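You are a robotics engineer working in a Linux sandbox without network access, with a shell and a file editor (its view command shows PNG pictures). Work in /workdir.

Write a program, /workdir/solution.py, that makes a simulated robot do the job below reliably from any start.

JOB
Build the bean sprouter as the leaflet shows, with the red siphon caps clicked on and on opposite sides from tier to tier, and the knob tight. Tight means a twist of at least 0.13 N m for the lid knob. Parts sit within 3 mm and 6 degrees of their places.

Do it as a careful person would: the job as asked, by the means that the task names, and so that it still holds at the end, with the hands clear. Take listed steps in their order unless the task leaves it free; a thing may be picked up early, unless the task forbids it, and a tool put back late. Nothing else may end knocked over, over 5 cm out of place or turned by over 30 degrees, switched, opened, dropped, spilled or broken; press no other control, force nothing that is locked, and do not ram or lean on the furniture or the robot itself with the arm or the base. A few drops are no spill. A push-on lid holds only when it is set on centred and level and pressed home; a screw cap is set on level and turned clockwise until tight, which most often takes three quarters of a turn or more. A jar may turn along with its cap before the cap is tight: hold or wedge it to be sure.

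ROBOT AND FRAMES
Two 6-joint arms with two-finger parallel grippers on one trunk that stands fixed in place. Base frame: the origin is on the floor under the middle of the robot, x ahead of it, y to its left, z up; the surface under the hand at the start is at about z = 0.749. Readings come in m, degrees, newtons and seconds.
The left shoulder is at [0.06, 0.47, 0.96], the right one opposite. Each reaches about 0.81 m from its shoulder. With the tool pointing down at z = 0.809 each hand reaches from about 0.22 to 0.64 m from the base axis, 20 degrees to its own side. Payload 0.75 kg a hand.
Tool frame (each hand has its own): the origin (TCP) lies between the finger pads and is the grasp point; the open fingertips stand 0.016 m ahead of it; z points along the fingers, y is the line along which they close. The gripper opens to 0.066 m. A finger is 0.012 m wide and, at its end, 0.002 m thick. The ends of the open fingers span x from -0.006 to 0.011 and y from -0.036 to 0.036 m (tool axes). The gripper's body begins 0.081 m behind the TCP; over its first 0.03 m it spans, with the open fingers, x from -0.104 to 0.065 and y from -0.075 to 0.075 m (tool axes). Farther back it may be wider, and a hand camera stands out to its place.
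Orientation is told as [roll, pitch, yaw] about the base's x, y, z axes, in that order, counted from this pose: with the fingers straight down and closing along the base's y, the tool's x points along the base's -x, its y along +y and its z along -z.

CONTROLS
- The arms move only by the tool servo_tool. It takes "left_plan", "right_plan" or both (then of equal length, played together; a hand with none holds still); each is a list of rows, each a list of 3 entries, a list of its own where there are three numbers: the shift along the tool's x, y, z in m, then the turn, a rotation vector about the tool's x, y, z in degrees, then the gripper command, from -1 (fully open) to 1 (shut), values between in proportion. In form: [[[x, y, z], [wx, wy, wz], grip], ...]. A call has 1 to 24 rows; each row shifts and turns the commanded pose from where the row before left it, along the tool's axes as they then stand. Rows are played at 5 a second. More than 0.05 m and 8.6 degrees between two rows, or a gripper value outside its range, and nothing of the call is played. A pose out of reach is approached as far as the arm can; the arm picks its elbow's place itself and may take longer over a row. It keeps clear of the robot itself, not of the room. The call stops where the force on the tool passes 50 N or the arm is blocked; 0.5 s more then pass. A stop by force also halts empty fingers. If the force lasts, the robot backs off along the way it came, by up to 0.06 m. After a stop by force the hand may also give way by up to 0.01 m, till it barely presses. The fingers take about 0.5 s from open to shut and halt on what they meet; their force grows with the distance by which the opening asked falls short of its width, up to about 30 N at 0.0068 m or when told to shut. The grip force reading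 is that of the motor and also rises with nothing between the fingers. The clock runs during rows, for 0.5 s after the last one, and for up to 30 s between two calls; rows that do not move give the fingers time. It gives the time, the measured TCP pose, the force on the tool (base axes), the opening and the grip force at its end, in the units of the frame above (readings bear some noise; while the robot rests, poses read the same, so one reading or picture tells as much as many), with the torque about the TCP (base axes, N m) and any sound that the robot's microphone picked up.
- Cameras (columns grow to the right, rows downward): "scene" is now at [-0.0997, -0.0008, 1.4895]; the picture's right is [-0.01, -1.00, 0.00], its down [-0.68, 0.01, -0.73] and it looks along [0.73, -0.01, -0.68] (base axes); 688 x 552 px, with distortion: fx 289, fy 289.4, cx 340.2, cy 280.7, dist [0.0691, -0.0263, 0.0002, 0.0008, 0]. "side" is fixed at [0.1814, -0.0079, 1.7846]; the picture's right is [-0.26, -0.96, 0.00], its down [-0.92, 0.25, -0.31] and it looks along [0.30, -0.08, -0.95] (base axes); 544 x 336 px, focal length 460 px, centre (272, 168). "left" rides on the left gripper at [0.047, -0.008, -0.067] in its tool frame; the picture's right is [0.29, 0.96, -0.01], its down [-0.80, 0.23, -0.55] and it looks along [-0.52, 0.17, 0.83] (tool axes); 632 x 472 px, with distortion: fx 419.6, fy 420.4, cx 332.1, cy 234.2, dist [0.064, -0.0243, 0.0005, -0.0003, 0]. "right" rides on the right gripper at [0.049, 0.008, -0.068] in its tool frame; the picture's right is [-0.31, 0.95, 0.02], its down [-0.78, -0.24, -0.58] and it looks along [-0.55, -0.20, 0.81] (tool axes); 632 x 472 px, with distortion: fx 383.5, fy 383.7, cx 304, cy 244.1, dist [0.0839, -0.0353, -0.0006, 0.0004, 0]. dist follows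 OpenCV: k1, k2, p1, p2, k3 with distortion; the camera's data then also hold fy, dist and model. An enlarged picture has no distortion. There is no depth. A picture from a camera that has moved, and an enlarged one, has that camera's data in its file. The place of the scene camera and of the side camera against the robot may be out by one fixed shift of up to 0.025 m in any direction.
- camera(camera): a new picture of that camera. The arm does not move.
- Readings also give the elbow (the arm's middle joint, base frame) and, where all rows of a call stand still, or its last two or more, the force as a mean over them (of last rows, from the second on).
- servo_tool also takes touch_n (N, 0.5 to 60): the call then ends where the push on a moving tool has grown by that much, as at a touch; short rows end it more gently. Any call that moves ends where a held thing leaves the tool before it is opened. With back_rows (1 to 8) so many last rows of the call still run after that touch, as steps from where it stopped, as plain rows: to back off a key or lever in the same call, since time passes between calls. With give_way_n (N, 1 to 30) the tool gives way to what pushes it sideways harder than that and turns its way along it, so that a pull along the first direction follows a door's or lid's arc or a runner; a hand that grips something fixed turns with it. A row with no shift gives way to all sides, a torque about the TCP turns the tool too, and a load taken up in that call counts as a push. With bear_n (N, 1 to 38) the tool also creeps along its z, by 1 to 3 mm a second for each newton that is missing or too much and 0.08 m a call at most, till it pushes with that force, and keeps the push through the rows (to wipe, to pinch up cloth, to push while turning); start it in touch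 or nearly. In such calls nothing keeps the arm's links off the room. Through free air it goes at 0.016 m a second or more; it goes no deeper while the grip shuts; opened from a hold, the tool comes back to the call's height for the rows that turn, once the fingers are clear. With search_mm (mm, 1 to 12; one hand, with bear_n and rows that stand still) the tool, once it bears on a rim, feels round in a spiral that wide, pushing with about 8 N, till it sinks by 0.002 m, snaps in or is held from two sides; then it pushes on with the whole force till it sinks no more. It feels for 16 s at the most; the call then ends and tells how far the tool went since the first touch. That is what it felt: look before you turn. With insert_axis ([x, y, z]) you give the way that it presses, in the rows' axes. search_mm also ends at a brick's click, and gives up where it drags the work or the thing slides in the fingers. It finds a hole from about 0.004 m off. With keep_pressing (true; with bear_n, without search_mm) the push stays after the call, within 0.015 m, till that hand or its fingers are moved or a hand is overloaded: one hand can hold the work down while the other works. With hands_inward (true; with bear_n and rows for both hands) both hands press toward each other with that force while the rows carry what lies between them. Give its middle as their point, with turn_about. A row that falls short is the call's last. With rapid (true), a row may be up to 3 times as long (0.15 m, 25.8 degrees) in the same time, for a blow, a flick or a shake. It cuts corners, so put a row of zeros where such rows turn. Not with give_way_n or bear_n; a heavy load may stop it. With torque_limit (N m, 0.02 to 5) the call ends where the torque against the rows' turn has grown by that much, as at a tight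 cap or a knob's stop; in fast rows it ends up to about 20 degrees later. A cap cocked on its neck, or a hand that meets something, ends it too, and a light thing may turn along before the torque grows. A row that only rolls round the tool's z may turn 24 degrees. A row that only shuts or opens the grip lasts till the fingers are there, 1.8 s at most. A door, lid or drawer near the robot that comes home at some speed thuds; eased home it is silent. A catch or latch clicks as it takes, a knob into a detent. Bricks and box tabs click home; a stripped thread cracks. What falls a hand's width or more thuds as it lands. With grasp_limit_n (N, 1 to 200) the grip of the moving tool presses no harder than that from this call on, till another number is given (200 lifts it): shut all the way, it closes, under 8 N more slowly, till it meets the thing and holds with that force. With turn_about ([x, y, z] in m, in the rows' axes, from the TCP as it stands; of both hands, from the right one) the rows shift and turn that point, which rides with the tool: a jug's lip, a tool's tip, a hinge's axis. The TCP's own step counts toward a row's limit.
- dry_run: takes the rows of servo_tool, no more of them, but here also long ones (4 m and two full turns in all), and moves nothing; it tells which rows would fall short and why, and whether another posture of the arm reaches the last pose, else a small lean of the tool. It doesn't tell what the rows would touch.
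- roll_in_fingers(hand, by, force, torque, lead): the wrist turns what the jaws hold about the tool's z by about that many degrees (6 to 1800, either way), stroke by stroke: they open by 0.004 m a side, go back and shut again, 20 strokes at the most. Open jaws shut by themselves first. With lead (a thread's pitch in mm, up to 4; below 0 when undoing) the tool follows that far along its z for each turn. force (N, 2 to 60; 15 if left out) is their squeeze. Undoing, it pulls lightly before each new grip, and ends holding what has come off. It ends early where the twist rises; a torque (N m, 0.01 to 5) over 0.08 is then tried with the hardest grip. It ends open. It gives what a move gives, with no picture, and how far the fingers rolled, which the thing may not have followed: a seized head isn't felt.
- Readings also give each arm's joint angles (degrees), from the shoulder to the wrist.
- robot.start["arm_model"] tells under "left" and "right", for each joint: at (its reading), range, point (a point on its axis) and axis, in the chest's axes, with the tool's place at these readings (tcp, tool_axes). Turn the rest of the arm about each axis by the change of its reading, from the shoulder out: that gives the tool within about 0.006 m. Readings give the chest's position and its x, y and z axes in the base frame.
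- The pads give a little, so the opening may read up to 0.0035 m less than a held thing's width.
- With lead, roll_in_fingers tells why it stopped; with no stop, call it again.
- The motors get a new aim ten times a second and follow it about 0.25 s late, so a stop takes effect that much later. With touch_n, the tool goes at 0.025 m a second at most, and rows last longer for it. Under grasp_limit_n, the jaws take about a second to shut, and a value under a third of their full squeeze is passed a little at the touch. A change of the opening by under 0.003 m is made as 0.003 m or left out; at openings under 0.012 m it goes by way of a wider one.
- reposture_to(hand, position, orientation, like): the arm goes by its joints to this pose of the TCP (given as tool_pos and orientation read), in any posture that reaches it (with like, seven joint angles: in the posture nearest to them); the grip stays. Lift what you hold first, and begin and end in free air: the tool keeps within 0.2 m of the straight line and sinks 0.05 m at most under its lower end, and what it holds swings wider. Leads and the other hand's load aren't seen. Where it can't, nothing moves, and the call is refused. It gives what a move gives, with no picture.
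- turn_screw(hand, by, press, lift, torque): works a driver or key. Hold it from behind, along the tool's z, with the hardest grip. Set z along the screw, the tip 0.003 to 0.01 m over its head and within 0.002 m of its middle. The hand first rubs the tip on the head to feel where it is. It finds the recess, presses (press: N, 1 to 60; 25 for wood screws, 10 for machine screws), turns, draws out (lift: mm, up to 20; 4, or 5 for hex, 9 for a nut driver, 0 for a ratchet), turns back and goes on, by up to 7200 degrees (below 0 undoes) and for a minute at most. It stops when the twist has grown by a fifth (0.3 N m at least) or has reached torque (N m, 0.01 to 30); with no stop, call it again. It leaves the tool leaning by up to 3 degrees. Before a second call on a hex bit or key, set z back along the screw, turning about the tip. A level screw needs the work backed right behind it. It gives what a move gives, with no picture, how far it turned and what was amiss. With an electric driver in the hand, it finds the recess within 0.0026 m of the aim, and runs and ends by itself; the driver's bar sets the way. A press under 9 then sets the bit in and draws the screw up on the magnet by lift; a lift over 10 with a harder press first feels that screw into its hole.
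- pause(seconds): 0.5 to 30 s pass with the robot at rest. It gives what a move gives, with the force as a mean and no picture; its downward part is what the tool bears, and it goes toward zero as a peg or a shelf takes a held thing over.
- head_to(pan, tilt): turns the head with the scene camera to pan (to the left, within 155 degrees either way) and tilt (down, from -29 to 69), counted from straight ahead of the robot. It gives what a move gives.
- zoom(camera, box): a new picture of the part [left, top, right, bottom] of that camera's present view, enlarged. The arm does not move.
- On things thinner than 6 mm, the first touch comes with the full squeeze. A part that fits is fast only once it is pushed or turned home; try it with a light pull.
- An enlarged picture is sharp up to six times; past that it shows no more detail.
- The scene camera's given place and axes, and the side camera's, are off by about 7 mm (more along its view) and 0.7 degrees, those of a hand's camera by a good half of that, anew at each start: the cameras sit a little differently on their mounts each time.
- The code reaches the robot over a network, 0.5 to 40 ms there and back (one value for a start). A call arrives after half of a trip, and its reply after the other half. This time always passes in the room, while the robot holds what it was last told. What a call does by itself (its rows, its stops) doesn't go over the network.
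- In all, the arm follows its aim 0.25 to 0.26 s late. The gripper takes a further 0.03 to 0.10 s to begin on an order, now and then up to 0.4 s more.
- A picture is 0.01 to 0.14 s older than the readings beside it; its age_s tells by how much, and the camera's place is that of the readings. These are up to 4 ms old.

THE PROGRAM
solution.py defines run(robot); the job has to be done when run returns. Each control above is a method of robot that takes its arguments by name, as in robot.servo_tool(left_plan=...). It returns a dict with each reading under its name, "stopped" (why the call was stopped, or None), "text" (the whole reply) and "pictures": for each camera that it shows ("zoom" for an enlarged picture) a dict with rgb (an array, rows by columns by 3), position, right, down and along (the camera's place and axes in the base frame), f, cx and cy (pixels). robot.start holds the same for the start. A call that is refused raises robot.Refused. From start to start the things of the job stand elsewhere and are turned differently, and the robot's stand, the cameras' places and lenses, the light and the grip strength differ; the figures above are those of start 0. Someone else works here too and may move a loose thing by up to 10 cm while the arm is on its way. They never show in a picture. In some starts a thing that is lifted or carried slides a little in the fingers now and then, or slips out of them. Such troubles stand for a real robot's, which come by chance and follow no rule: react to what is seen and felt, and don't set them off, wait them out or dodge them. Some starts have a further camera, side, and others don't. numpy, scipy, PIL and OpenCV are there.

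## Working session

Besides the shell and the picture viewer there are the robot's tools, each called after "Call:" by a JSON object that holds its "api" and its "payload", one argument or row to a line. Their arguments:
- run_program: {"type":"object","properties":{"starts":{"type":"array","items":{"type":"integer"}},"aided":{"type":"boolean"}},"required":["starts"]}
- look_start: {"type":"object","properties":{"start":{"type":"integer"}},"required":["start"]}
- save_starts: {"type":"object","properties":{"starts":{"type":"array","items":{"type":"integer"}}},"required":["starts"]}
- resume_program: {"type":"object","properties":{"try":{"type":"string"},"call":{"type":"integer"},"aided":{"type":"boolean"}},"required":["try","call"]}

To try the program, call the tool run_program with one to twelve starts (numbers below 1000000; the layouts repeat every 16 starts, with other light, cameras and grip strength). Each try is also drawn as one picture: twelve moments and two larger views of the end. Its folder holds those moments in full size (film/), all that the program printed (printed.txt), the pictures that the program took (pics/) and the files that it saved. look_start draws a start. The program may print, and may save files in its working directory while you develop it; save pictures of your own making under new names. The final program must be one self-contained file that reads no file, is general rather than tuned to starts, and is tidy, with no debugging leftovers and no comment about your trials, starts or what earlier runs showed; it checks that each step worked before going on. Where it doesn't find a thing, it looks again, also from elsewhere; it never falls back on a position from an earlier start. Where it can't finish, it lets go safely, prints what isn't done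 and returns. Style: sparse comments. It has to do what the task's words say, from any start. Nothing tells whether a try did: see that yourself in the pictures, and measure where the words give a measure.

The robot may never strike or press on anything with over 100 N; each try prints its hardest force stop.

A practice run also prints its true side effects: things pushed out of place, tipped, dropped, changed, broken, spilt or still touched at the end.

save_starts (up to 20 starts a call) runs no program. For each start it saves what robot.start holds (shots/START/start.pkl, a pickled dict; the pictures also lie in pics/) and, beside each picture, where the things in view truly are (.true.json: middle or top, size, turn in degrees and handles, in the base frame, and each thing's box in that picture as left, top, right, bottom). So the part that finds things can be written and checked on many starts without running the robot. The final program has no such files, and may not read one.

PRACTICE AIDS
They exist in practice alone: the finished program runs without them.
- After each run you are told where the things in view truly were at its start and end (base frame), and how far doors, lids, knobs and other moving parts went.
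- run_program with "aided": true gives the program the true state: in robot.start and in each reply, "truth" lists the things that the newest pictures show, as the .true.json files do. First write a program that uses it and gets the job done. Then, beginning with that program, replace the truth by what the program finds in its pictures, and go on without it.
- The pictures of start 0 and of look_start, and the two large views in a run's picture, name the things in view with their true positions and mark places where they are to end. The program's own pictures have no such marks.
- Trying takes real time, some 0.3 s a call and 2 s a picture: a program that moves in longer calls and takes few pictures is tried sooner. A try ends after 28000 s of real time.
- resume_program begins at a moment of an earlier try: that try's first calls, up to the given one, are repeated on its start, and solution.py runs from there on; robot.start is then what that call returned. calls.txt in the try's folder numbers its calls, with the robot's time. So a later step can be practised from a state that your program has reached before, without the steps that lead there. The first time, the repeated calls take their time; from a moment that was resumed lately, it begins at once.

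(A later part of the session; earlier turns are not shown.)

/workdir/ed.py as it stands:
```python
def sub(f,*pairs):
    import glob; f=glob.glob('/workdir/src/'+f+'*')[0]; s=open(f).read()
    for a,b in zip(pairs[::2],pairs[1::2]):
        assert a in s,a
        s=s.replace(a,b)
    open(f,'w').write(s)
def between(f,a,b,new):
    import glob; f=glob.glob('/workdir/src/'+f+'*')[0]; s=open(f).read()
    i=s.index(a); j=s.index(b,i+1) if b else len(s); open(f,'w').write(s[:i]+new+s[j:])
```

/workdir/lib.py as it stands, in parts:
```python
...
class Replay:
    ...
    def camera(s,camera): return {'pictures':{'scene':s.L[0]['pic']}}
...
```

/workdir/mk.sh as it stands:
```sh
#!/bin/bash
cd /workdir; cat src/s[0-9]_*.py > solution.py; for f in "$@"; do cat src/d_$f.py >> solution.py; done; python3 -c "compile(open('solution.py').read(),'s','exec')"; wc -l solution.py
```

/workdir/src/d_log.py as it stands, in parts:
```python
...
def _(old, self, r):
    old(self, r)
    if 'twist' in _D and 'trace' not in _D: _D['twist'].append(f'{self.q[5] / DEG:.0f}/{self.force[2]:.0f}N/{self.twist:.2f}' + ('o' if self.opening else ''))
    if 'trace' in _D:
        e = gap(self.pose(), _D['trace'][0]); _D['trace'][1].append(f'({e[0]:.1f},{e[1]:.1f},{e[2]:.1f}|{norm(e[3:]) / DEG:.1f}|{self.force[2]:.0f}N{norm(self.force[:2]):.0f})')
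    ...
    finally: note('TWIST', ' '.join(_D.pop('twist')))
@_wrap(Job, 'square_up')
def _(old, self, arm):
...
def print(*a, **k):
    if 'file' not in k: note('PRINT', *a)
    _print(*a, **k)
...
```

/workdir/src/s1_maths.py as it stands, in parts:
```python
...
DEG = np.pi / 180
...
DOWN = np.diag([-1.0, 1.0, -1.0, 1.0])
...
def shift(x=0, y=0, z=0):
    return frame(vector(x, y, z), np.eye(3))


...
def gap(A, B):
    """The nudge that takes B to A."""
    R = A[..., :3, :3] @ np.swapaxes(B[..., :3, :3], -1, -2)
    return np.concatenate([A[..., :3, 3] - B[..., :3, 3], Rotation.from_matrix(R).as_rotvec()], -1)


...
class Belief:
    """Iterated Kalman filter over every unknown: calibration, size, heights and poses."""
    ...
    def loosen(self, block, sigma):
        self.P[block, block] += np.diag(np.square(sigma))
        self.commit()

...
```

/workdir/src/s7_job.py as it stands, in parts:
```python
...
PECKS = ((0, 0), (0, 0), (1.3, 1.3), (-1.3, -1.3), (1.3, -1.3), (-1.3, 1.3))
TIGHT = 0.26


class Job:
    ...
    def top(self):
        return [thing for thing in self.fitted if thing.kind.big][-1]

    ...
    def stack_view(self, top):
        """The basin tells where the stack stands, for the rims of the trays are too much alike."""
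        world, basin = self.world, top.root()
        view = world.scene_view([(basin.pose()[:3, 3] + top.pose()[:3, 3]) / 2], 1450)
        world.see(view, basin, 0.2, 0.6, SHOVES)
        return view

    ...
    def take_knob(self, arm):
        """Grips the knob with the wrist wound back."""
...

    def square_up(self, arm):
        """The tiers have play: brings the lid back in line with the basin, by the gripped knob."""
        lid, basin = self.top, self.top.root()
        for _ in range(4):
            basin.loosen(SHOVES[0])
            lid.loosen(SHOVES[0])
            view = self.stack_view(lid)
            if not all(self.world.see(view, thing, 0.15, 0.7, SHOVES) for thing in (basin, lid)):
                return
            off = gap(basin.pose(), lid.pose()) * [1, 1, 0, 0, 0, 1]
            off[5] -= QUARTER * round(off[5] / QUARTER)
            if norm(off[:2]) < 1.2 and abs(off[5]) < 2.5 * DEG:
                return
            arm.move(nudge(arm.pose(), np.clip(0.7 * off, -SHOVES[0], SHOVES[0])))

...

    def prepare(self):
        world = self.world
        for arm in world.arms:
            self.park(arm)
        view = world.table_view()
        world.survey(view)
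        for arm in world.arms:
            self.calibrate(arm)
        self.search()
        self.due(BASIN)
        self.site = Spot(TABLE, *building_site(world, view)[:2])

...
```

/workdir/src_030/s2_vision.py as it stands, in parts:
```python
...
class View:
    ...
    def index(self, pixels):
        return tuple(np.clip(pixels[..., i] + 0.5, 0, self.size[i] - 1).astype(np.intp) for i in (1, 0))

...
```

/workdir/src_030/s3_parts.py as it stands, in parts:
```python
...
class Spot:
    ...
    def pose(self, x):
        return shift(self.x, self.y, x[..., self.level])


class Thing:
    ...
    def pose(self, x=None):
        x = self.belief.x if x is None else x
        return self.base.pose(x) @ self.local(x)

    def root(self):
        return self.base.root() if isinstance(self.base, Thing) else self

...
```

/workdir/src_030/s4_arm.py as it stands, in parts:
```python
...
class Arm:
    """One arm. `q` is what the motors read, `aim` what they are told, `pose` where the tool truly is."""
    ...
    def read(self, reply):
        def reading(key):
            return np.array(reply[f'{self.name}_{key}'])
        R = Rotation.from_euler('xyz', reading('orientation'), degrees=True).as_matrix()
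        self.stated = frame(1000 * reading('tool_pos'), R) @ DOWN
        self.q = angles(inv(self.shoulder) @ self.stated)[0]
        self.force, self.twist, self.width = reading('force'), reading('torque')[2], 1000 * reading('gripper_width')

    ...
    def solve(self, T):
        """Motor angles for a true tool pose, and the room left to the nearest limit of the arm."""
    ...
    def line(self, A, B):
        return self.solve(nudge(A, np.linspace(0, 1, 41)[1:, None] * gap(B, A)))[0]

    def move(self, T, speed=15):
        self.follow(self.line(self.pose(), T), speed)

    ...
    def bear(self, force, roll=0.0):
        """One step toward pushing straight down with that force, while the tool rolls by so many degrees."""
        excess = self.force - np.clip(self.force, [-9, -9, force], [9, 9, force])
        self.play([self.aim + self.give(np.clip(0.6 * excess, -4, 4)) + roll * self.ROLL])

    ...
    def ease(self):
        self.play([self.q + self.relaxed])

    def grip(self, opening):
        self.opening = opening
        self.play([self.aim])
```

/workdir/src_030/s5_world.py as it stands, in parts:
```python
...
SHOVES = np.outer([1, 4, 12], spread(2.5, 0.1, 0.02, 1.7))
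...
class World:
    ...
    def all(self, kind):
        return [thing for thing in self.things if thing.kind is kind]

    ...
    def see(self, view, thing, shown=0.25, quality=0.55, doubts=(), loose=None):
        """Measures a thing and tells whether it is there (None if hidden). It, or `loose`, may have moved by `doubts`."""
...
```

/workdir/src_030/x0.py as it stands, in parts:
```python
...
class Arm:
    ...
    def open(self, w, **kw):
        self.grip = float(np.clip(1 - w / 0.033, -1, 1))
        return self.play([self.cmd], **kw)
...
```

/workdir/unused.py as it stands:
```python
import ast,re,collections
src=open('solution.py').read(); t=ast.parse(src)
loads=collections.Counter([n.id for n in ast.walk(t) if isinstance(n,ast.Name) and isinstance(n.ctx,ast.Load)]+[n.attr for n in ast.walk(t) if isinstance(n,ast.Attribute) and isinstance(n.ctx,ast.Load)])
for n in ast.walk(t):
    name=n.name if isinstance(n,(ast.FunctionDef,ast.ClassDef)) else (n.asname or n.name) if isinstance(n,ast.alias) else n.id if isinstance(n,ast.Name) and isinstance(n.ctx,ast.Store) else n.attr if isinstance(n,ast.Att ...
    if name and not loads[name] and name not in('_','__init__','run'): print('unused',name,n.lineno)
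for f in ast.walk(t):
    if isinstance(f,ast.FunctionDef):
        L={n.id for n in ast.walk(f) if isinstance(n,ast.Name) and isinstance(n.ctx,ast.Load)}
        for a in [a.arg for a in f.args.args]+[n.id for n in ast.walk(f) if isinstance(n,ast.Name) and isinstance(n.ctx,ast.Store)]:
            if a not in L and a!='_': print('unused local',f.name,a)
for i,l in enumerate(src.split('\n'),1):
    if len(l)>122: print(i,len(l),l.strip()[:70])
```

```bash
cd /workdir && python3 - <<'E'
import re,glob,numpy as np
for f in sorted(glob.glob('runs/0[23]*/log.txt')):
    m=re.findall(r'TWIST (.*)',open(f).read())
    if not m or '/020' in f: continue
    it=[x for x in m[-1].split()]
    k=max(i for i,x in enumerate(it[:-3]) if x.endswith('o'))
    v=np.array([[float(y) for y in re.findall(r'-?[\d.]+',x)] for x in it[k+1:]])
    hard=np.where(v[:,2]>0.115)[0]
    if not len(hard): print(f,'none'); continue
    h=v[hard[0]:-2]
    print(f[5:-8],f'n{len(h)} roll {h[-1,0]-h[0,0]:.0f} med {np.median(h[:,2]):.2f} max {h[:,2].max():.2f}',end=' | ')
print()
for f in sorted(glob.glob('runs/02[579]*/calls.txt')):
    c=[l.split()[3] for l in open(f)]
    print(f[5:-10].replace('_start','/'),c[::-1].index('camera'),end='; ')
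E
```

```text
021_start48 n28 roll 16 med 0.22 max 0.38 | 021_start49 n3 roll 1 med 0.34 max 0.36 | 021_start50 n12 roll 6 med 0.16 max 0.41 | 021_start51 n11 roll 4 med 0.23 max 0.32 | 021_start52 n20 roll 13 med 0.18 max 0.39 | 021_start53 n33 roll 22 med 0.18 max 0.34 | 021_start54 n22 roll 15 med 0.18 max 0.31 | 021_start55 n15 roll 8 med 0.16 max 0.39 | 022_start56 n3 roll 1 med 0.31 max 0.34 | 022_start59 n24 roll 14 med 0.21 max 0.43 | 022_start60 n31 roll 24 med 0.19 max 0.30 | 022_start62 n18 roll 10 med 0.23 max 0.33 | 023_start56 n21 roll 14 med 0.13 max 0.35 | 023_start57 n35 roll 24 med 0.20 max 0.33 | 026_start66 n13 roll 9 med 0.15 max 0.36 | 026_start69 n14 roll 9 med 0.15 max 0.29 | 026_start73 n2 roll 0 med 0.39 max 0.40 | 030_start76 n35 roll 23 med 0.21 max 0.35 | 030_start82 n16 roll 10 med 0.28 max 0.40 | 030_start85 n9 roll 6 med 0.13 max 0.30 | 030_start89 n2 roll 1 med 0.57 max 0.58 | 030_start95 n25 roll 23 med 0.20 max 0.31 | 031_start76 n28 roll 18 med 0.21 max 0.34 | 031_start82 n22 roll 13 med 0.25 max 0.40 | 031_start85 n4 roll 1 med 0.32 max 0.33 | 031_start89 n12 roll 7 med 0.16 max 0.32 | 031_start90 n41 roll 32 med 0.17 max 0.35 | 031_start95 n61 roll 51 med 0.18 max 0.30 | 
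025/64 27; 025/65 54; 025/66 52; 025/67 24; 025/68 32; 025/69 22; 025/70 38; 025/71 46; 025/72 54; 025/73 5; 025/74 44; 025/75 46; 027/76 47; 027/77 63; 027/78 45; 027/79 50; 027/80 54; 027/81 47; 027/82 37; 027/83 31; 027/84 37; 027/85 30; 027/86 39; 027/87 53; 029/88 37; 029/89 29; 029/90 50; 029/91 54; 029/92 36; 029/93 49; 029/94 41; 029/95 90; 029/96 39; 029/97 47; 029/98 44; 029/99 22; 
```

```bash
cd /workdir && cat > src/d_knob.py <<'E'


def run(robot):
    robot.start['pictures'] = robot.camera(camera='right')['pictures']
    arm = Arm(robot, Belief(), 'right'); arm.opening = 0; T0 = arm.pose(); line = []
    def show():
        t = {t['name']: t for t in robot.camera(camera='scene')['truth']}
        k, l, b = t.get('lid knob'), t.get('sprouter lid'), t.get('sprouter basin')
        if not k: k = {t['name']: t for t in robot.camera(camera='right')['truth']}.get('lid knob')
        d = np.round(1000 * (np.array(l['centre']) - b['centre'])).astype(int); p = gap(arm.pose(), T0)
        print(f"r{arm.q[5] / DEG:.1f} p{p[0]:.1f},{p[1]:.1f},{p[2]:.1f} F{arm.force[0]:.0f},{arm.force[1]:.0f},{arm.force[2]:.0f} t{np.mean(line[-3:] or [0]):.2f} w{arm.width:.1f} k{k and (k['yaw'] - l['yaw']) % 360:.0f} l{l['yaw']:.0f} b{b['yaw']:.0f} d{d[0]},{d[1]}")
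    def steps(n, f, r):
        for _ in range(n): arm.bear(f, r); line.append(arm.twist)
        show()
    show()
    try:
        steps(2, 6, 16)
        for _ in range(16): steps(3, 8, 0.7)
    except Trouble as e: print(e)
E
./mk.sh knob; grep -n "settle\|lower" runs/031_start95/log.txt | tail -2 | cut -c1-200;  grep TWIST runs/031_start95/log.txt | tr ' ' '\n' | tail -80 | head -18 | tr '\n' ' '
```

```text
1444 solution.py
495:[838 843s]    settle (0.4,-0.7,23.1|0.1|1N10)
496:[842 846s]    lower (0.4,-0.7,14.0|0.2|1N10) (0.8,-0.7,8.9|0.2|1N4) (0.8,0.2,4.7|0.3|1N2) (-0.0,0.8,0.1|0.4|3N1)
1/0N/0.00o -150/2N/-0.02o -150/5N/0.04 -149/2N/0.03 -147/4N/0.08 -131/8N/0.01 -116/11N/0.02 -99/12N/0.01 -83/5N/0.05 -67/1N/0.02 -51/1N/0.02 -35/7N/0.06 -19/4N/0.07 -3/14N/0.04 13/10N/0.03 29/4N/0.02 44/4N/0.04 60/6N/0.13 
```

Call:
{"api": "resume_program", "payload": {
  "try": "031_start95",
  "call": 855,
  "aided": true
}}

```text
start 95: the program ran to its end; ended at 902 s after 69 calls; force stops 0; side effects: sprout knob is still touched; picture: runs/035_start95/film.png
truly, at the start (base frame, m): sprouter basin middle [0.454, -0.054, 0.777], turned 9.0 degrees; seed tray middle [0.385, 0.127, 0.796], turned 90.0 degrees; seed divider middle [0.503, -0.175, 0.786], turned 64.0 degrees; seed tray middle [0.356, 0.273, 0.796], turned -163.0 degrees; seed divider middle [0.524, -0.224, 0.786], turned 97.0 degrees; seed tray middle [0.502, 0.293, 0.796], turned 160.0 degrees; seed divider middle [0.53, -0.272, 0.786], turned 83.0 degrees; water tank middle [0.516, 0.149, 0.796], turned -156.0 degrees; sprouter lid middle [0.383, -0.322, 0.788], turned 177.0 degrees; siphon cap middle [0.356, -0.163, 0.783], turned 156.0 degrees; siphon cap middle [0.357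, -0.232, 0.783], turned 128.0 degrees; siphon cap middle [0.403, -0.142, 0.783], turned -70.0 degrees; siphon cap middle [0.413, -0.201, 0.783], turned 159.0 degrees; lid knob middle [0.498, -0.342, 0.783], turned -89.0 degrees; seed tray board middle [0.44, 0.218, 0.765], turned -79.0 degrees; fittings board middle [0.458, -0.259, 0.768], turned -83.0 degrees
truly, at the end (base frame, m): sprouter basin middle [0.341, -0.042, 0.777], turned -9.0 degrees; seed tray middle [0.34, -0.042, 0.813], turned -100.0 degrees; seed divider middle [0.342, -0.031, 0.813], turned 80.0 degrees; seed tray middle [0.34, -0.042, 0.88], turned -101.0 degrees; seed divider middle [0.338, -0.053, 0.846], turned 80.0 degrees; seed tray middle [0.34, -0.042, 0.846], turned 80.0 degrees; seed divider middle [0.341, -0.031, 0.88], turned 79.0 degrees; water tank middle [0.34, -0.042, 0.913], turned 78.0 degrees; sprouter lid middle [0.34, -0.042, 0.942], turned 167.0 degrees; siphon cap middle [0.345, -0.017, 0.911], turned 151.0 degrees; siphon cap middle [0.345, -0.017, 0.844], turned 132.0 degrees; siphon cap middle [0.336, -0.068, 0.81], turned -56.0 degrees; siphon cap middle [0.335, -0.068, 0.877], turned 157.0 degrees; lid knob middle [0.34, -0.042, 0.955], turned -104.0 degrees; kitchen scale tare button middle [0.347, 0.591, 0.773], slid to -0.0 (shut 0.0, open 0.002); fittings board middle [0.458, -0.259, 0.768], turned -83.0 degrees
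truly, parts that move: kitchen scale tare button slides from 0 (shut) to 2 (open) mm: -0 at the start, -0 to -0 on the way, -0 at the end
r12.5 p0.0,0.0,0.0 F0,-0,9 t0.00 w26.9 k150 l169 b-9 d-2,0
r44.4 p0.2,0.4,0.0 F1,2,6 t0.05 w26.9 k118 l169 b-9 d-2,1
r46.5 p0.1,0.3,-0.1 F4,5,9 t0.03 w26.9 k116 l169 b-9 d-2,0
r49.1 p0.1,0.3,-0.2 F2,2,8 t0.03 w26.9 k114 l169 b-9 d-2,0
r50.8 p0.1,0.3,-0.2 F0,-1,7 t0.05 w26.9 k112 l169 b-9 d-2,0
r52.8 p0.1,0.3,-0.2 F-0,-1,6 t0.04 w26.9 k110 l169 b-9 d-2,0
r55.0 p0.0,0.2,-0.2 F3,4,10 t0.06 w26.9 k108 l169 b-9 d-2,0
r57.3 p0.0,0.1,-0.2 F0,-1,8 t0.07 w26.9 k105 l169 b-9 d-2,0
r59.4 p0.1,0.1,-0.2 F3,3,9 t0.11 w26.9 k103 l169 b-9 d-2,0
r61.3 p0.1,0.1,-0.2 F2,2,10 t0.10 w26.9 k101 l169 b-9 d-2,0
r63.2 p0.2,0.1,-0.2 F4,5,12 t0.13 w26.9 k100 l169 b-9 d-2,0
r65.2 p0.3,0.2,-0.3 F-1,-3,8 t0.14 w26.9 k99 l168 b-9 d-2,0
r67.4 p0.3,0.2,-0.3 F3,2,10 t0.14 w26.9 k97 l168 b-9 d-2,0
r69.5 p0.5,-0.2,-0.4 F3,3,13 t0.17 w26.9 k94 l168 b-9 d-1,0
r71.6 p0.4,-0.4,-0.4 F2,1,6 t0.16 w26.9 k93 l168 b-9 d-1,0
r73.7 p0.5,-0.4,-0.4 F1,1,10 t0.14 w26.9 k91 l168 b-9 d-1,0
r75.7 p0.5,-0.4,-0.4 F4,4,12 t0.16 w26.9 k90 l167 b-9 d-1,0
r77.7 p0.3,-0.4,-0.4 F0,-2,4 t0.19 w26.9 k89 l167 b-9 d-1,0
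```

```bash
cd /workdir && sed -i 's/        steps(2, 6, 16)/        steps(3, 6, 16); steps(3, 7, 4)/; s/for _ in range(16): steps(3, 8, 0.7)/for _ in range(14): steps(3, 7, 1.2)/' src/d_knob.py && ./mk.sh knob; for s in 030_start89 026_start73 021_start49 031_start85; do grep TWIST runs/$s/log.txt | tr ' ' '\n' | tail -12 | tr '\n' ' '; echo; done
```

```text
1444 solution.py
-100/3N/0.05 -83/3N/0.07 -68/2N/0.06 -52/6N/0.03 -35/11N/0.05 -19/7N/0.05 -4/2N/0.09 12/1N/0.10 26/7N/0.58 27/10N/0.57 27/-0N/0.03 21/3N/-0.02o 
-116/6N/0.05 -99/7N/0.07 -84/8N/0.05 -68/4N/-0.03 -52/7N/0.05 -35/2N/-0.02 -19/0N/-0.01 -4/6N/0.10 11/8N/0.40 11/12N/0.38 11/6N/0.08 11/1N/0.03o 
144/17N/0.02 145/16N/0.16 145/3N/0.03 145/0N/-0.04o -3/1N/-0.03o -150/3N/-0.04o -150/3N/0.04 -150/13N/0.28 -149/12N/0.36 -149/13N/0.34 -149/10N/0.08 -149/0N/-0.03o 
-150/1N/0.00 -149/1N/0.04 -147/5N/0.00 -132/4N/0.02 -116/0N/0.04 -100/2N/0.08 -85/4N/0.32 -84/3N/0.16 -84/8N/0.31 -84/16N/0.33 -84/-1N/0.03 -87/0N/0.03o 
```

Call:
{"api": "resume_program", "payload": {
  "try": "031_start95",
  "call": 855,
  "aided": true
}}

```text
start 95: the program ran to its end; ended at 902 s after 66 calls; force stops 0; side effects: sprout knob is still touched; picture: runs/036_start95/film.png
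truly, at the start (base frame, m): sprouter basin middle [0.454, -0.054, 0.777], turned 9.0 degrees; seed tray middle [0.385, 0.127, 0.796], turned 90.0 degrees; seed divider middle [0.503, -0.175, 0.786], turned 64.0 degrees; seed tray middle [0.356, 0.273, 0.796], turned -163.0 degrees; seed divider middle [0.524, -0.224, 0.786], turned 97.0 degrees; seed tray middle [0.502, 0.293, 0.796], turned 160.0 degrees; seed divider middle [0.53, -0.272, 0.786], turned 83.0 degrees; water tank middle [0.516, 0.149, 0.796], turned -156.0 degrees; sprouter lid middle [0.383, -0.322, 0.788], turned 177.0 degrees; siphon cap middle [0.356, -0.163, 0.783], turned 156.0 degrees; siphon cap middle [0.357, -0.232, 0.783], turned 128.0 degrees; siphon cap middle [0.403, -0.142, 0.783], turned -70.0 degrees; siphon cap middle [0.413, -0.201, 0.783], turned 159.0 degrees; lid knob middle [0.498, -0.342, 0.783], turned -89.0 degrees; seed tray board middle [0.44, 0.218, 0.765], turned -79.0 degrees; fittings board middle [0.458, -0.259, 0.768], turned -83.0 degrees
truly, at the end (base frame, m): sprouter basin middle [0.344, -0.048, 0.777], turned -16.0 degrees; seed tray middle [0.344, -0.048, 0.813], turned -107.0 degrees; seed divider middle [0.348, -0.037, 0.813], turned 73.0 degrees; seed tray middle [0.343, -0.049, 0.88], turned -108.0 degrees; seed divider middle [0.34, -0.059, 0.846], turned 72.0 degrees; seed tray middle [0.344, -0.049, 0.846], turned 73.0 degrees; water tank middle [0.343, -0.049, 0.914], turned 71.0 degrees; sprouter lid middle [0.343, -0.049, 0.942], turned 161.0 degrees; siphon cap middle [0.337, -0.073, 0.81], turned -63.0 degrees; lid knob middle [0.342, -0.049, 0.955], turned -111.0 degrees; kitchen scale tare button middle [0.347, 0.591, 0.773], slid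 to -0.0 (shut 0.0, open 0.002); fittings board middle [0.458, -0.259, 0.768], turned -83.0 degrees; seed tray board middle [0.44, 0.218, 0.765], turned -79.0 degrees; kitchen scale middle [0.432, 0.648, 0.763], turned -89.0 degrees; sprouter leaflet middle [0.738, 0.017, 0.887], turned -80.0 degrees
truly, parts that move: kitchen scale tare button slides from 0 (shut) to 2 (open) mm: -0 at the start, -0 to -0 on the way, -0 at the end
r12.5 p0.0,0.0,0.0 F0,-0,9 t0.00 w26.9 k150 l169 b-9 d-2,0
r60.1 p0.3,0.3,-0.1 F2,-0,4 t0.07 w26.9 k103 l168 b-9 d-2,0
r72.4 p0.4,-0.4,-0.2 F2,2,5 t0.16 w26.9 k91 l168 b-9 d-2,0
r76.2 p0.8,-0.6,-0.3 F2,2,8 t0.17 w26.9 k89 l167 b-9 d-1,-1
r79.4 p0.6,-0.4,-0.5 F-1,-4,4 t0.19 w26.5 k88 l167 b-9 d-1,0
r83.3 p0.0,0.0,-0.7 F1,3,8 t0.08 w26.1 k88 l167 b-9 d-1,-1
r86.5 p-0.1,0.3,-1.1 F2,2,9 t0.16 w26.1 k88 l167 b-9 d-1,0
r90.0 p0.1,-0.0,-1.1 F4,5,9 t0.21 w26.1 k88 l166 b-10 d0,0
r93.3 p-0.1,0.1,-1.2 F0,-2,4 t0.28 w26.1 k88 l166 b-10 d0,0
r96.9 p-0.2,0.4,-1.2 F-1,-1,7 t0.31 w26.1 k88 l165 b-11 d0,0
r101.0 p-0.1,0.8,-1.2 F2,1,5 t0.27 w26.1 k89 l164 b-11 d0,-1
r104.3 p-0.9,0.5,-1.3 F0,1,7 t0.18 w25.7 k88 l165 b-11 d-1,-1
r108.3 p-1.4,0.8,-1.2 F-1,-1,7 t0.11 w25.4 k88 l165 b-11 d-1,-1
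r111.8 p-1.4,2.5,-1.7 F4,9,13 t0.16 w25.0 k88 l165 b-11 d-1,-1
r115.8 p-1.3,0.8,-1.3 F-1,-4,1 t0.18 w25.0 k89 l163 b-14 d-2,-1
r119.0 p-0.3,0.7,-1.7 F-1,-1,6 t0.17 w24.6 k89 l162 b-15 d-2,-1
r122.9 p0.1,0.3,-1.6 F3,0,6 t0.25 w24.6 k88 l161 b-16 d-1,-1
```

```bash
cd /workdir
python3 - <<'E'
exec(open('ed.py').read())
between('s7','    def square_up(self, arm):','    def prepare(self):','''    def centre_lid(self, arm):
        """The tiers have play: brings the lid back over the basin, by the gripped knob."""
        lid, basin = self.top, self.top.root()
        for _ in range(3):
            basin.loosen(SHOVES[0])
            lid.loosen(SHOVES[0])
            view = self.stack_view(lid)
            seen = all(self.world.see(view, thing, 0.15, 0.7, SHOVES) for thing in (basin, lid))
            off = gap(basin.pose(), lid.pose())[:2]
            if not seen or norm(off) < 1.5:
                return
            arm.move(shift(*np.clip(0.7 * off, -2.5, 2.5)) @ arm.pose())

    def tighten(self):
        """Runs the knob down, then twists it while pressing the stack on the table so that it cannot turn along."""
        knob, free = self.fitted[-1], [0.04] * 3
        arm = max(self.world.arms, key=lambda arm: arm.solve(shift(*knob.pose()[:3, 3]) @ DOWN)[1])
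        peak = stiff_steps = 0
        for _ in range(8):
            self.take_knob(arm)
            twists, floor, width = [0], arm.pose()[2, 3] - 4.5, arm.width
            while arm.q[5] < 145 * DEG and len(twists) < 100 and arm.pose()[2, 3] > floor and arm.width > width - 1.7:
                if max(twists[-6:]) < 0.07:
                    arm.bear(6, 16 if len(twists) > 2 else 1.5)
                    free.append(arm.twist)
                else:
                    arm.bear(10, 0 if twists[-1] > TIGHT[0] else 0.7 if twists[-1] > 0.07 else 2)
                twists.append(arm.twist - np.percentile(free, 40))
                peak, stiff_steps = max(peak, min(twists[-2:])), stiff_steps + (twists[-1] > 0.08)
                if peak >= np.interp(stiff_steps, (28, 50), TIGHT):
                    self.fast.append(knob)
                    break
            arm.ease()
            if knob in self.fast:
                self.centre_lid(arm)
            arm.grip(60)
            if knob in self.fast:
                return

''')
sub('s7',"TIGHT = 0.26\n","TIGHT = (0.26, 0.17)  # N m: the twist aimed at, and what will do where the pads keep slipping\n")
sub('d_log',"'square_up'","'centre_lid'","{self.twist:.2f}' + (","{self.twist:.2f}/{self.pose()[2, 3] % 100:.1f}/{self.width:.1f}' + (")
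E
grep -n "def build" -A28 src/s7*.py | head -40
```

```text
391:    def build(self):
392-        for _ in range(16):
393-            try:
394-                if self.site is None:
395-                    self.prepare()
396-                else:
397-                    self.take_stock()
398-                while len(self.fitted) < len(ORDER):
399-                    self.fit_next()
400-                if self.fitted[-1] not in self.fast:
401-                    self.tighten()
402-                return
403-            except (Trouble, self.world.robot.Refused) as trouble:
404-                print(f'Setback: {trouble}')
405-
406-    def withdraw(self):
407-        for arm in 2 * self.world.arms:
408-            with contextlib.suppress(Trouble, self.world.robot.Refused):
409-                if arm.held:
410-                    self.set_down(arm, *self.origin)
411-                self.park(arm)
412-
413-    def undone(self):
414-        steps = ['seat the tiers level'] if len(self.fitted) > 1 and self.leans(self.top) else []
415-        steps += [f'fasten the {thing.kind.name} (part {k})' for k, thing in enumerate(self.fitted, 1)
416-                  if thing.kind in (CAP, KNOB) and thing not in self.fast]
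417-        return steps + [f'fit the {kind.name}' for kind in ORDER[len(self.fitted):]]
418-
419-
```

```bash
cd /workdir && ./mk.sh && python3 unused.py; ./mk.sh log
```

```text
1427 solution.py
unused local trace self
unused local in_view self
unused local spout_votes self
unused local stand self
unused local looks_right self
1538 solution.py
```

Call:
{"api": "run_program", "payload": {
  "starts": [95,90,89,60,57,53],
  "aided": true
}}

```text
start 95: the program ran to its end; ended at 844 s after 831 calls; force stops 0; side effects: none; picture: runs/037_start95/film.png
truly, at the start (base frame, m): sprouter basin middle [0.454, -0.054, 0.777], turned 9.0 degrees; seed tray middle [0.385, 0.127, 0.796], turned 90.0 degrees; seed divider middle [0.503, -0.175, 0.786], turned 64.0 degrees; seed tray middle [0.356, 0.273, 0.796], turned -163.0 degrees; seed divider middle [0.524, -0.224, 0.786], turned 97.0 degrees; seed tray middle [0.502, 0.293, 0.796], turned 160.0 degrees; seed divider middle [0.53, -0.272, 0.786], turned 83.0 degrees; water tank middle [0.516, 0.149, 0.796], turned -156.0 degrees; sprouter lid middle [0.383, -0.322, 0.788], turned 177.0 degrees; siphon cap middle [0.356, -0.163, 0.783], turned 156.0 degrees; siphon cap middle [0.357, -0.232, 0.783], turned 128.0 degrees; siphon cap middle [0.403, -0.142, 0.783], turned -70.0 degrees; siphon cap middle [0.413, -0.201, 0.783], turned 159.0 degrees; lid knob middle [0.498, -0.342, 0.783], turned -89.0 degrees; seed tray board middle [0.44, 0.218, 0.765], turned -79.0 degrees; fittings board middle [0.458, -0.259, 0.768], turned -83.0 degrees
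truly, at the end (base frame, m): sprouter basin middle [0.337, -0.034, 0.777], turned -2.0 degrees; seed tray middle [0.336, -0.034, 0.813], turned -92.0 degrees; seed divider middle [0.337, -0.023, 0.813], turned 88.0 degrees; seed tray middle [0.336, -0.035, 0.88], turned -93.0 degrees; seed divider middle [0.335, -0.045, 0.846], turned 87.0 degrees; seed tray middle [0.336, -0.035, 0.846], turned 87.0 degrees; seed divider middle [0.336, -0.024, 0.88], turned 87.0 degrees; water tank middle [0.336, -0.035, 0.913], turned 86.0 degrees; sprouter lid middle [0.336, -0.035, 0.942], turned 176.0 degrees; siphon cap middle [0.334, -0.061, 0.877], turned -97.0 degrees; siphon cap middle [0.335, -0.06, 0.81], turned 143.0 degrees; siphon cap middle [0.338, -0.009, 0.911], turned -62.0 degrees; siphon cap middle [0.337, -0.009, 0.844], turned 163.0 degrees; lid knob middle [0.336, -0.035, 0.955], turned -90.0 degrees; kitchen scale tare button middle [0.347, 0.591, 0.773], slid to -0.0 (shut 0.0, open 0.002); kitchen scale middle [0.432, 0.648, 0.763], turned -89.0 degrees
truly, parts that move: kitchen scale tare button slides from 0 (shut) to 2 (open) mm: -0 at the start, -0 to -0 on the way, -0 at the end
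Setback: the siphon cap is not where it was
The sprouter is built.

start 90: the program ran to its end; ended at 786 s after 779 calls; force stops 0; side effects: none; picture: runs/037_start90/film.png
truly, at the start (base frame, m): sprouter basin middle [0.398, 0.054, 0.773], turned 128.0 degrees; seed tray middle [0.303, -0.273, 0.79], turned -179.0 degrees; seed divider middle [0.412, -0.14, 0.782], turned 109.0 degrees; seed tray middle [0.314, 0.391, 0.792], turned 165.0 degrees; seed divider middle [0.435, -0.198, 0.782], turned 87.0 degrees; seed tray middle [0.471, 0.334, 0.792], turned -100.0 degrees; seed divider middle [0.438, -0.237, 0.782], turned 61.0 degrees; water tank middle [0.417, 0.215, 0.792], turned 176.0 degrees; sprouter lid middle [0.297, 0.239, 0.787], turned 86.0 degrees; siphon cap middle [0.268, -0.108, 0.779], turned 35.0 degrees; siphon cap middle [0.252, -0.189, 0.779], turned -89.0 degrees; siphon cap middle [0.304, -0.138, 0.779], turned -60.0 degrees; siphon cap middle [0.306, -0.191, 0.779], turned 130.0 degrees; lid knob middle [0.4, -0.29, 0.779], turned -168.0 degrees; fittings board middle [0.356, -0.214, 0.764], turned -89.0 degrees; seed tray board middle [0.38, 0.293, 0.761], turned -100.0 degrees
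truly, at the end (base frame, m): sprouter basin middle [0.286, -0.005, 0.773], turned 89.0 degrees; seed tray middle [0.286, -0.005, 0.878], turned -92.0 degrees; seed divider middle [0.285, 0.006, 0.81], turned 89.0 degrees; seed tray middle [0.286, -0.005, 0.844], turned 88.0 degrees; seed divider middle [0.286, -0.017, 0.844], turned 89.0 degrees; seed tray middle [0.286, -0.005, 0.81], turned -91.0 degrees; seed divider middle [0.286, 0.006, 0.878], turned 88.0 degrees; water tank middle [0.286, -0.005, 0.912], turned 87.0 degrees; sprouter lid middle [0.286, -0.005, 0.941], turned 87.0 degrees; siphon cap middle [0.287, 0.021, 0.909], turned 60.0 degrees; siphon cap middle [0.287, 0.021, 0.841], turned -94.0 degrees; siphon cap middle [0.285, -0.032, 0.875], turned -73.0 degrees; siphon cap middle [0.285, -0.032, 0.807], turned 144.0 degrees; lid knob middle [0.286, -0.005, 0.955], turned -2.0 degrees; kitchen scale tare button middle [0.253, 0.634, 0.769], slid to -0.0 (shut 0.0, open 0.002); porridge oats box middle [0.508, -0.603, 0.861], turned -28.0 degrees
truly, parts that move: kitchen scale tare button slides from 0 (shut) to 2 (open) mm: -0 at the start, -0 to -0 on the way, -0 at the end
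The sprouter is built.

start 89: the program ran to its end; ended at 860 s after 649 calls; force stops 0; side effects: none; picture: runs/037_start89/film.png
truly, at the start (base frame, m): sprouter basin middle [0.469, -0.155, 0.777], turned -163.0 degrees; seed tray middle [0.515, 0.222, 0.795], turned 166.0 degrees; seed divider middle [0.543, -0.307, 0.787], turned 112.0 degrees; seed tray middle [0.387, 0.234, 0.795], turned -112.0 degrees; seed divider middle [0.513, -0.372, 0.787], turned 123.0 degrees; seed tray middle [0.515, 0.082, 0.795], turned -56.0 degrees; seed divider middle [0.55, -0.404, 0.787], turned 112.0 degrees; water tank middle [0.38, -0.457, 0.794], turned -129.0 degrees; sprouter lid middle [0.371, 0.085, 0.79], turned 93.0 degrees; siphon cap middle [0.335, -0.311, 0.784], turned -55.0 degrees; siphon cap middle [0.369, -0.357, 0.784], turned -11.0 degrees; siphon cap middle [0.405, -0.309, 0.784], turned 82.0 degrees; siphon cap middle [0.4, -0.338, 0.784], turned -21.0 degrees; lid knob middle [0.521, -0.492, 0.784], turned 59.0 degrees; seed tray board middle [0.451, 0.163, 0.764], turned -99.0 degrees; fittings board middle [0.46, -0.404, 0.769], turned -83.0 degrees
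truly, at the end (base frame, m): sprouter basin middle [0.355, -0.069, 0.777], turned 178.0 degrees; seed tray middle [0.356, -0.069, 0.884], turned 178.0 degrees; seed divider middle [0.345, -0.069, 0.849], turned 178.0 degrees; seed tray middle [0.356, -0.069, 0.815], turned 178.0 degrees; seed divider middle [0.367, -0.069, 0.815], turned 178.0 degrees; seed tray middle [0.356, -0.07, 0.849], turned -2.0 degrees; seed divider middle [0.367, -0.069, 0.884], turned 178.0 degrees; water tank middle [0.38, -0.457, 0.794], turned -129.0 degrees; sprouter lid middle [0.371, 0.085, 0.79], turned 93.0 degrees; siphon cap middle [0.329, -0.069, 0.812], turned -25.0 degrees; siphon cap middle [0.369, -0.357, 0.784], turned -11.0 degrees; siphon cap middle [0.383, -0.07, 0.846], turned 163.0 degrees; siphon cap middle [0.4, -0.338, 0.784], turned -21.0 degrees; lid knob middle [0.521, -0.492, 0.784], turned 59.0 degrees; kitchen scale tare button middle [0.351, 0.463, 0.773], slid to -0.0 (shut 0.0, open 0.002); kitchen scale middle [0.437, 0.518, 0.763], turned -90.0 degrees
truly, parts that move: kitchen scale tare button slides from 0 (shut) to 2 (open) mm: -0 at the start, -0 to -0 on the way, -0 at the end
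Setback: the divider does not sit in its place
Setback: the divider is not where it was
Setback: the divider is not where it was
Setback: no divider was found
Setback: no divider was found
Setback: no divider was found
Setback: no divider was found
Setback: no divider was found
Setback: no divider was found
Setback: no divider was found
Setback: no divider was found
Setback: no divider was found
Setback: no divider was found
Setback: no divider was found
Setback: no divider was found
Setback: no divider was found
Not done: fit the divider, fit the siphon cap, fit the water tank, fit the siphon cap, fit the lid, fit the lid knob

start 60: the program ran to its end; ended at 840 s after 834 calls; force stops 0; side effects: none; picture: runs/037_start60/film.png
truly, at the start (base frame, m): sprouter basin middle [0.434, 0.033, 0.773], turned 30.0 degrees; seed tray middle [0.316, -0.364, 0.791], turned -82.0 degrees; seed divider middle [0.437, -0.237, 0.783], turned -58.0 degrees; seed tray middle [0.386, 0.322, 0.793], turned -171.0 degrees; seed divider middle [0.429, -0.288, 0.783], turned 123.0 degrees; seed tray middle [0.54, 0.355, 0.793], turned 81.0 degrees; seed divider middle [0.432, -0.349, 0.783], turned 90.0 degrees; water tank middle [0.53, 0.204, 0.793], turned -72.0 degrees; sprouter lid middle [0.401, 0.192, 0.788], turned 102.0 degrees; siphon cap middle [0.237, -0.228, 0.78], turned -32.0 degrees; siphon cap middle [0.258, -0.267, 0.78], turned 123.0 degrees; siphon cap middle [0.31, -0.229, 0.78], turned 138.0 degrees; siphon cap middle [0.356, -0.255, 0.78], turned -36.0 degrees; lid knob middle [0.433, -0.404, 0.78], turned -10.0 degrees; fittings board middle [0.378, -0.317, 0.764], turned -85.0 degrees; seed tray board middle [0.465,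 0.269, 0.761], turned -87.0 degrees
truly, at the end (base frame, m): sprouter basin middle [0.296, -0.031, 0.773], turned -2.0 degrees; seed tray middle [0.296, -0.032, 0.848], turned -92.0 degrees; seed divider middle [0.297, -0.02, 0.848], turned -92.0 degrees; seed tray middle [0.296, -0.032, 0.812], turned 88.0 degrees; seed divider middle [0.295, -0.044, 0.883], turned 87.0 degrees; seed tray middle [0.296, -0.032, 0.883], turned 87.0 degrees; seed divider middle [0.296, -0.044, 0.812], turned 88.0 degrees; water tank middle [0.296, -0.032, 0.919], turned -94.0 degrees; sprouter lid middle [0.296, -0.032, 0.949], turned 85.0 degrees; siphon cap middle [0.297, -0.005, 0.881], turned -15.0 degrees; siphon cap middle [0.295, -0.06, 0.845], turned 133.0 degrees; siphon cap middle [0.294, -0.06, 0.916], turned 142.0 degrees; siphon cap middle [0.297, -0.004, 0.809], turned -19.0 degrees; lid knob middle [0.296, -0.032, 0.964], turned -147.0 degrees; kitchen scale tare button middle [0.402, 0.589, 0.769], slid to -0.0 (shut 0.0, open 0.002); porridge oats box middle [0.535, -0.647, 0.866], turned -57.0 degrees
truly, parts that move: kitchen scale tare button slides from 0 (shut) to 2 (open) mm: -0 at the start, -0 to -0 on the way, -0 at the end
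The sprouter is built.

start 57: the program ran to its end; ended at 739 s after 713 calls; force stops 0; side effects: none; picture: runs/037_start57/film.png
truly, at the start (base frame, m): sprouter basin middle [0.469, -0.155, 0.777], turned -163.0 degrees; seed tray middle [0.515, 0.222, 0.795], turned 166.0 degrees; seed divider middle [0.543, -0.307, 0.787], turned 112.0 degrees; seed tray middle [0.387, 0.234, 0.795], turned -112.0 degrees; seed divider middle [0.513, -0.372, 0.787], turned 123.0 degrees; seed tray middle [0.515, 0.082, 0.795], turned -56.0 degrees; seed divider middle [0.55, -0.404, 0.787], turned 112.0 degrees; water tank middle [0.379, -0.457, 0.794], turned -129.0 degrees; sprouter lid middle [0.371, 0.085, 0.79], turned 93.0 degrees; siphon cap middle [0.335, -0.311, 0.784], turned -55.0 degrees; siphon cap middle [0.369, -0.357, 0.784], turned -11.0 degrees; siphon cap middle [0.405, -0.31, 0.784], turned 82.0 degrees; siphon cap middle [0.4, -0.339, 0.784], turned -21.0 degrees; lid knob middle [0.521, -0.493, 0.784], turned 59.0 degrees; seed tray board middle [0.451, 0.163, 0.764], turned -99.0 degrees; fittings board middle [0.46, -0.405, 0.769], turned -83.0 degrees
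truly, at the end (base frame, m): sprouter basin middle [0.358, -0.074, 0.777], turned 179.0 degrees; seed tray middle [0.358, -0.074, 0.815], turned 178.0 degrees; seed divider middle [0.347, -0.074, 0.849], turned 177.0 degrees; seed tray middle [0.358, -0.074, 0.884], turned 176.0 degrees; seed divider middle [0.37, -0.074, 0.815], turned 178.0 degrees; seed tray middle [0.358, -0.074, 0.849], turned -3.0 degrees; seed divider middle [0.37, -0.075, 0.884], turned 176.0 degrees; water tank middle [0.358, -0.074, 0.918], turned -4.0 degrees; sprouter lid middle [0.358, -0.074, 0.948], turned 85.0 degrees; siphon cap middle [0.331, -0.073, 0.812], turned -28.0 degrees; siphon cap middle [0.385, -0.076, 0.915], turned 21.0 degrees; siphon cap middle [0.385, -0.075, 0.846], turned 155.0 degrees; siphon cap middle [0.331, -0.072, 0.881], turned -11.0 degrees; lid knob middle [0.358, -0.074, 0.962], turned -168.0 degrees; kitchen scale tare button middle [0.351, 0.463, 0.773], slid to -0.0 (shut 0.0, open 0.002); kitchen scale middle [0.437, 0.518, 0.763], turned -90.0 degrees
truly, parts that move: kitchen scale tare button slides from 0 (shut) to 2 (open) mm: -0 at the start, -0 to -0 on the way, -0 at the end
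The sprouter is built.

start 53: the program ran to its end; ended at 822 s after 769 calls; force stops 0; side effects: none; picture: runs/037_start53/film.png
truly, at the start (base frame, m): sprouter basin middle [0.523, -0.116, 0.772], turned 44.0 degrees; seed tray middle [0.363, 0.111, 0.789], turned 105.0 degrees; seed divider middle [0.573, -0.301, 0.782], turned 99.0 degrees; seed tray middle [0.344, 0.245, 0.789], turned -160.0 degrees; seed divider middle [0.579, -0.338, 0.782], turned 109.0 degrees; seed tray middle [0.515, 0.132, 0.789], turned 3.0 degrees; seed divider middle [0.578, -0.407, 0.782], turned -115.0 degrees; water tank middle [0.494, 0.289, 0.789], turned -160.0 degrees; sprouter lid middle [0.419, -0.428, 0.785], turned 70.0 degrees; siphon cap middle [0.367, -0.262, 0.779], turned -34.0 degrees; siphon cap middle [0.362, -0.315, 0.779], turned 10.0 degrees; siphon cap middle [0.424, -0.277, 0.779], turned -91.0 degrees; siphon cap middle [0.43, -0.333, 0.779], turned -1.0 degrees; lid knob middle [0.566, -0.446, 0.779], turned 84.0 degrees; seed tray board middle [0.427, 0.197, 0.757], turned -84.0 degrees; fittings board middle [0.493, -0.377, 0.762], turned -85.0 degrees
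truly, at the end (base frame, m): sprouter basin middle [0.347, -0.058, 0.772], turned 84.0 degrees; seed tray middle [0.346, -0.059, 0.813], turned -97.0 degrees; seed divider middle [0.345, -0.071, 0.851], turned 83.0 degrees; seed tray middle [0.346, -0.059, 0.851], turned 83.0 degrees; seed divider middle [0.347, -0.047, 0.89], turned 83.0 degrees; seed tray middle [0.346, -0.059, 0.89], turned -97.0 degrees; seed divider middle [0.349, -0.046, 0.813], turned -97.0 degrees; water tank middle [0.346, -0.059, 0.928], turned 82.0 degrees; sprouter lid middle [0.346, -0.059, 0.96], turned 82.0 degrees; siphon cap middle [0.35, -0.029, 0.925], turned -12.0 degrees; siphon cap middle [0.342, -0.089, 0.886], turned 30.0 degrees; siphon cap middle [0.35, -0.029, 0.848], turned -68.0 degrees; siphon cap middle [0.343, -0.088, 0.81], turned 42.0 degrees; lid knob middle [0.346, -0.059, 0.976], turned -52.0 degrees; kitchen scale tare button middle [0.318, 0.494, 0.765], slid to -0.0 (shut 0.0, open 0.002); kitchen scale middle [0.398, 0.558, 0.755], turned -84.0 degrees
truly, parts that move: kitchen scale tare button slides from 0 (shut) to 2 (open) mm: -0 at the start, -0 to -0 on the way, -0 at the end
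The sprouter is built.
```

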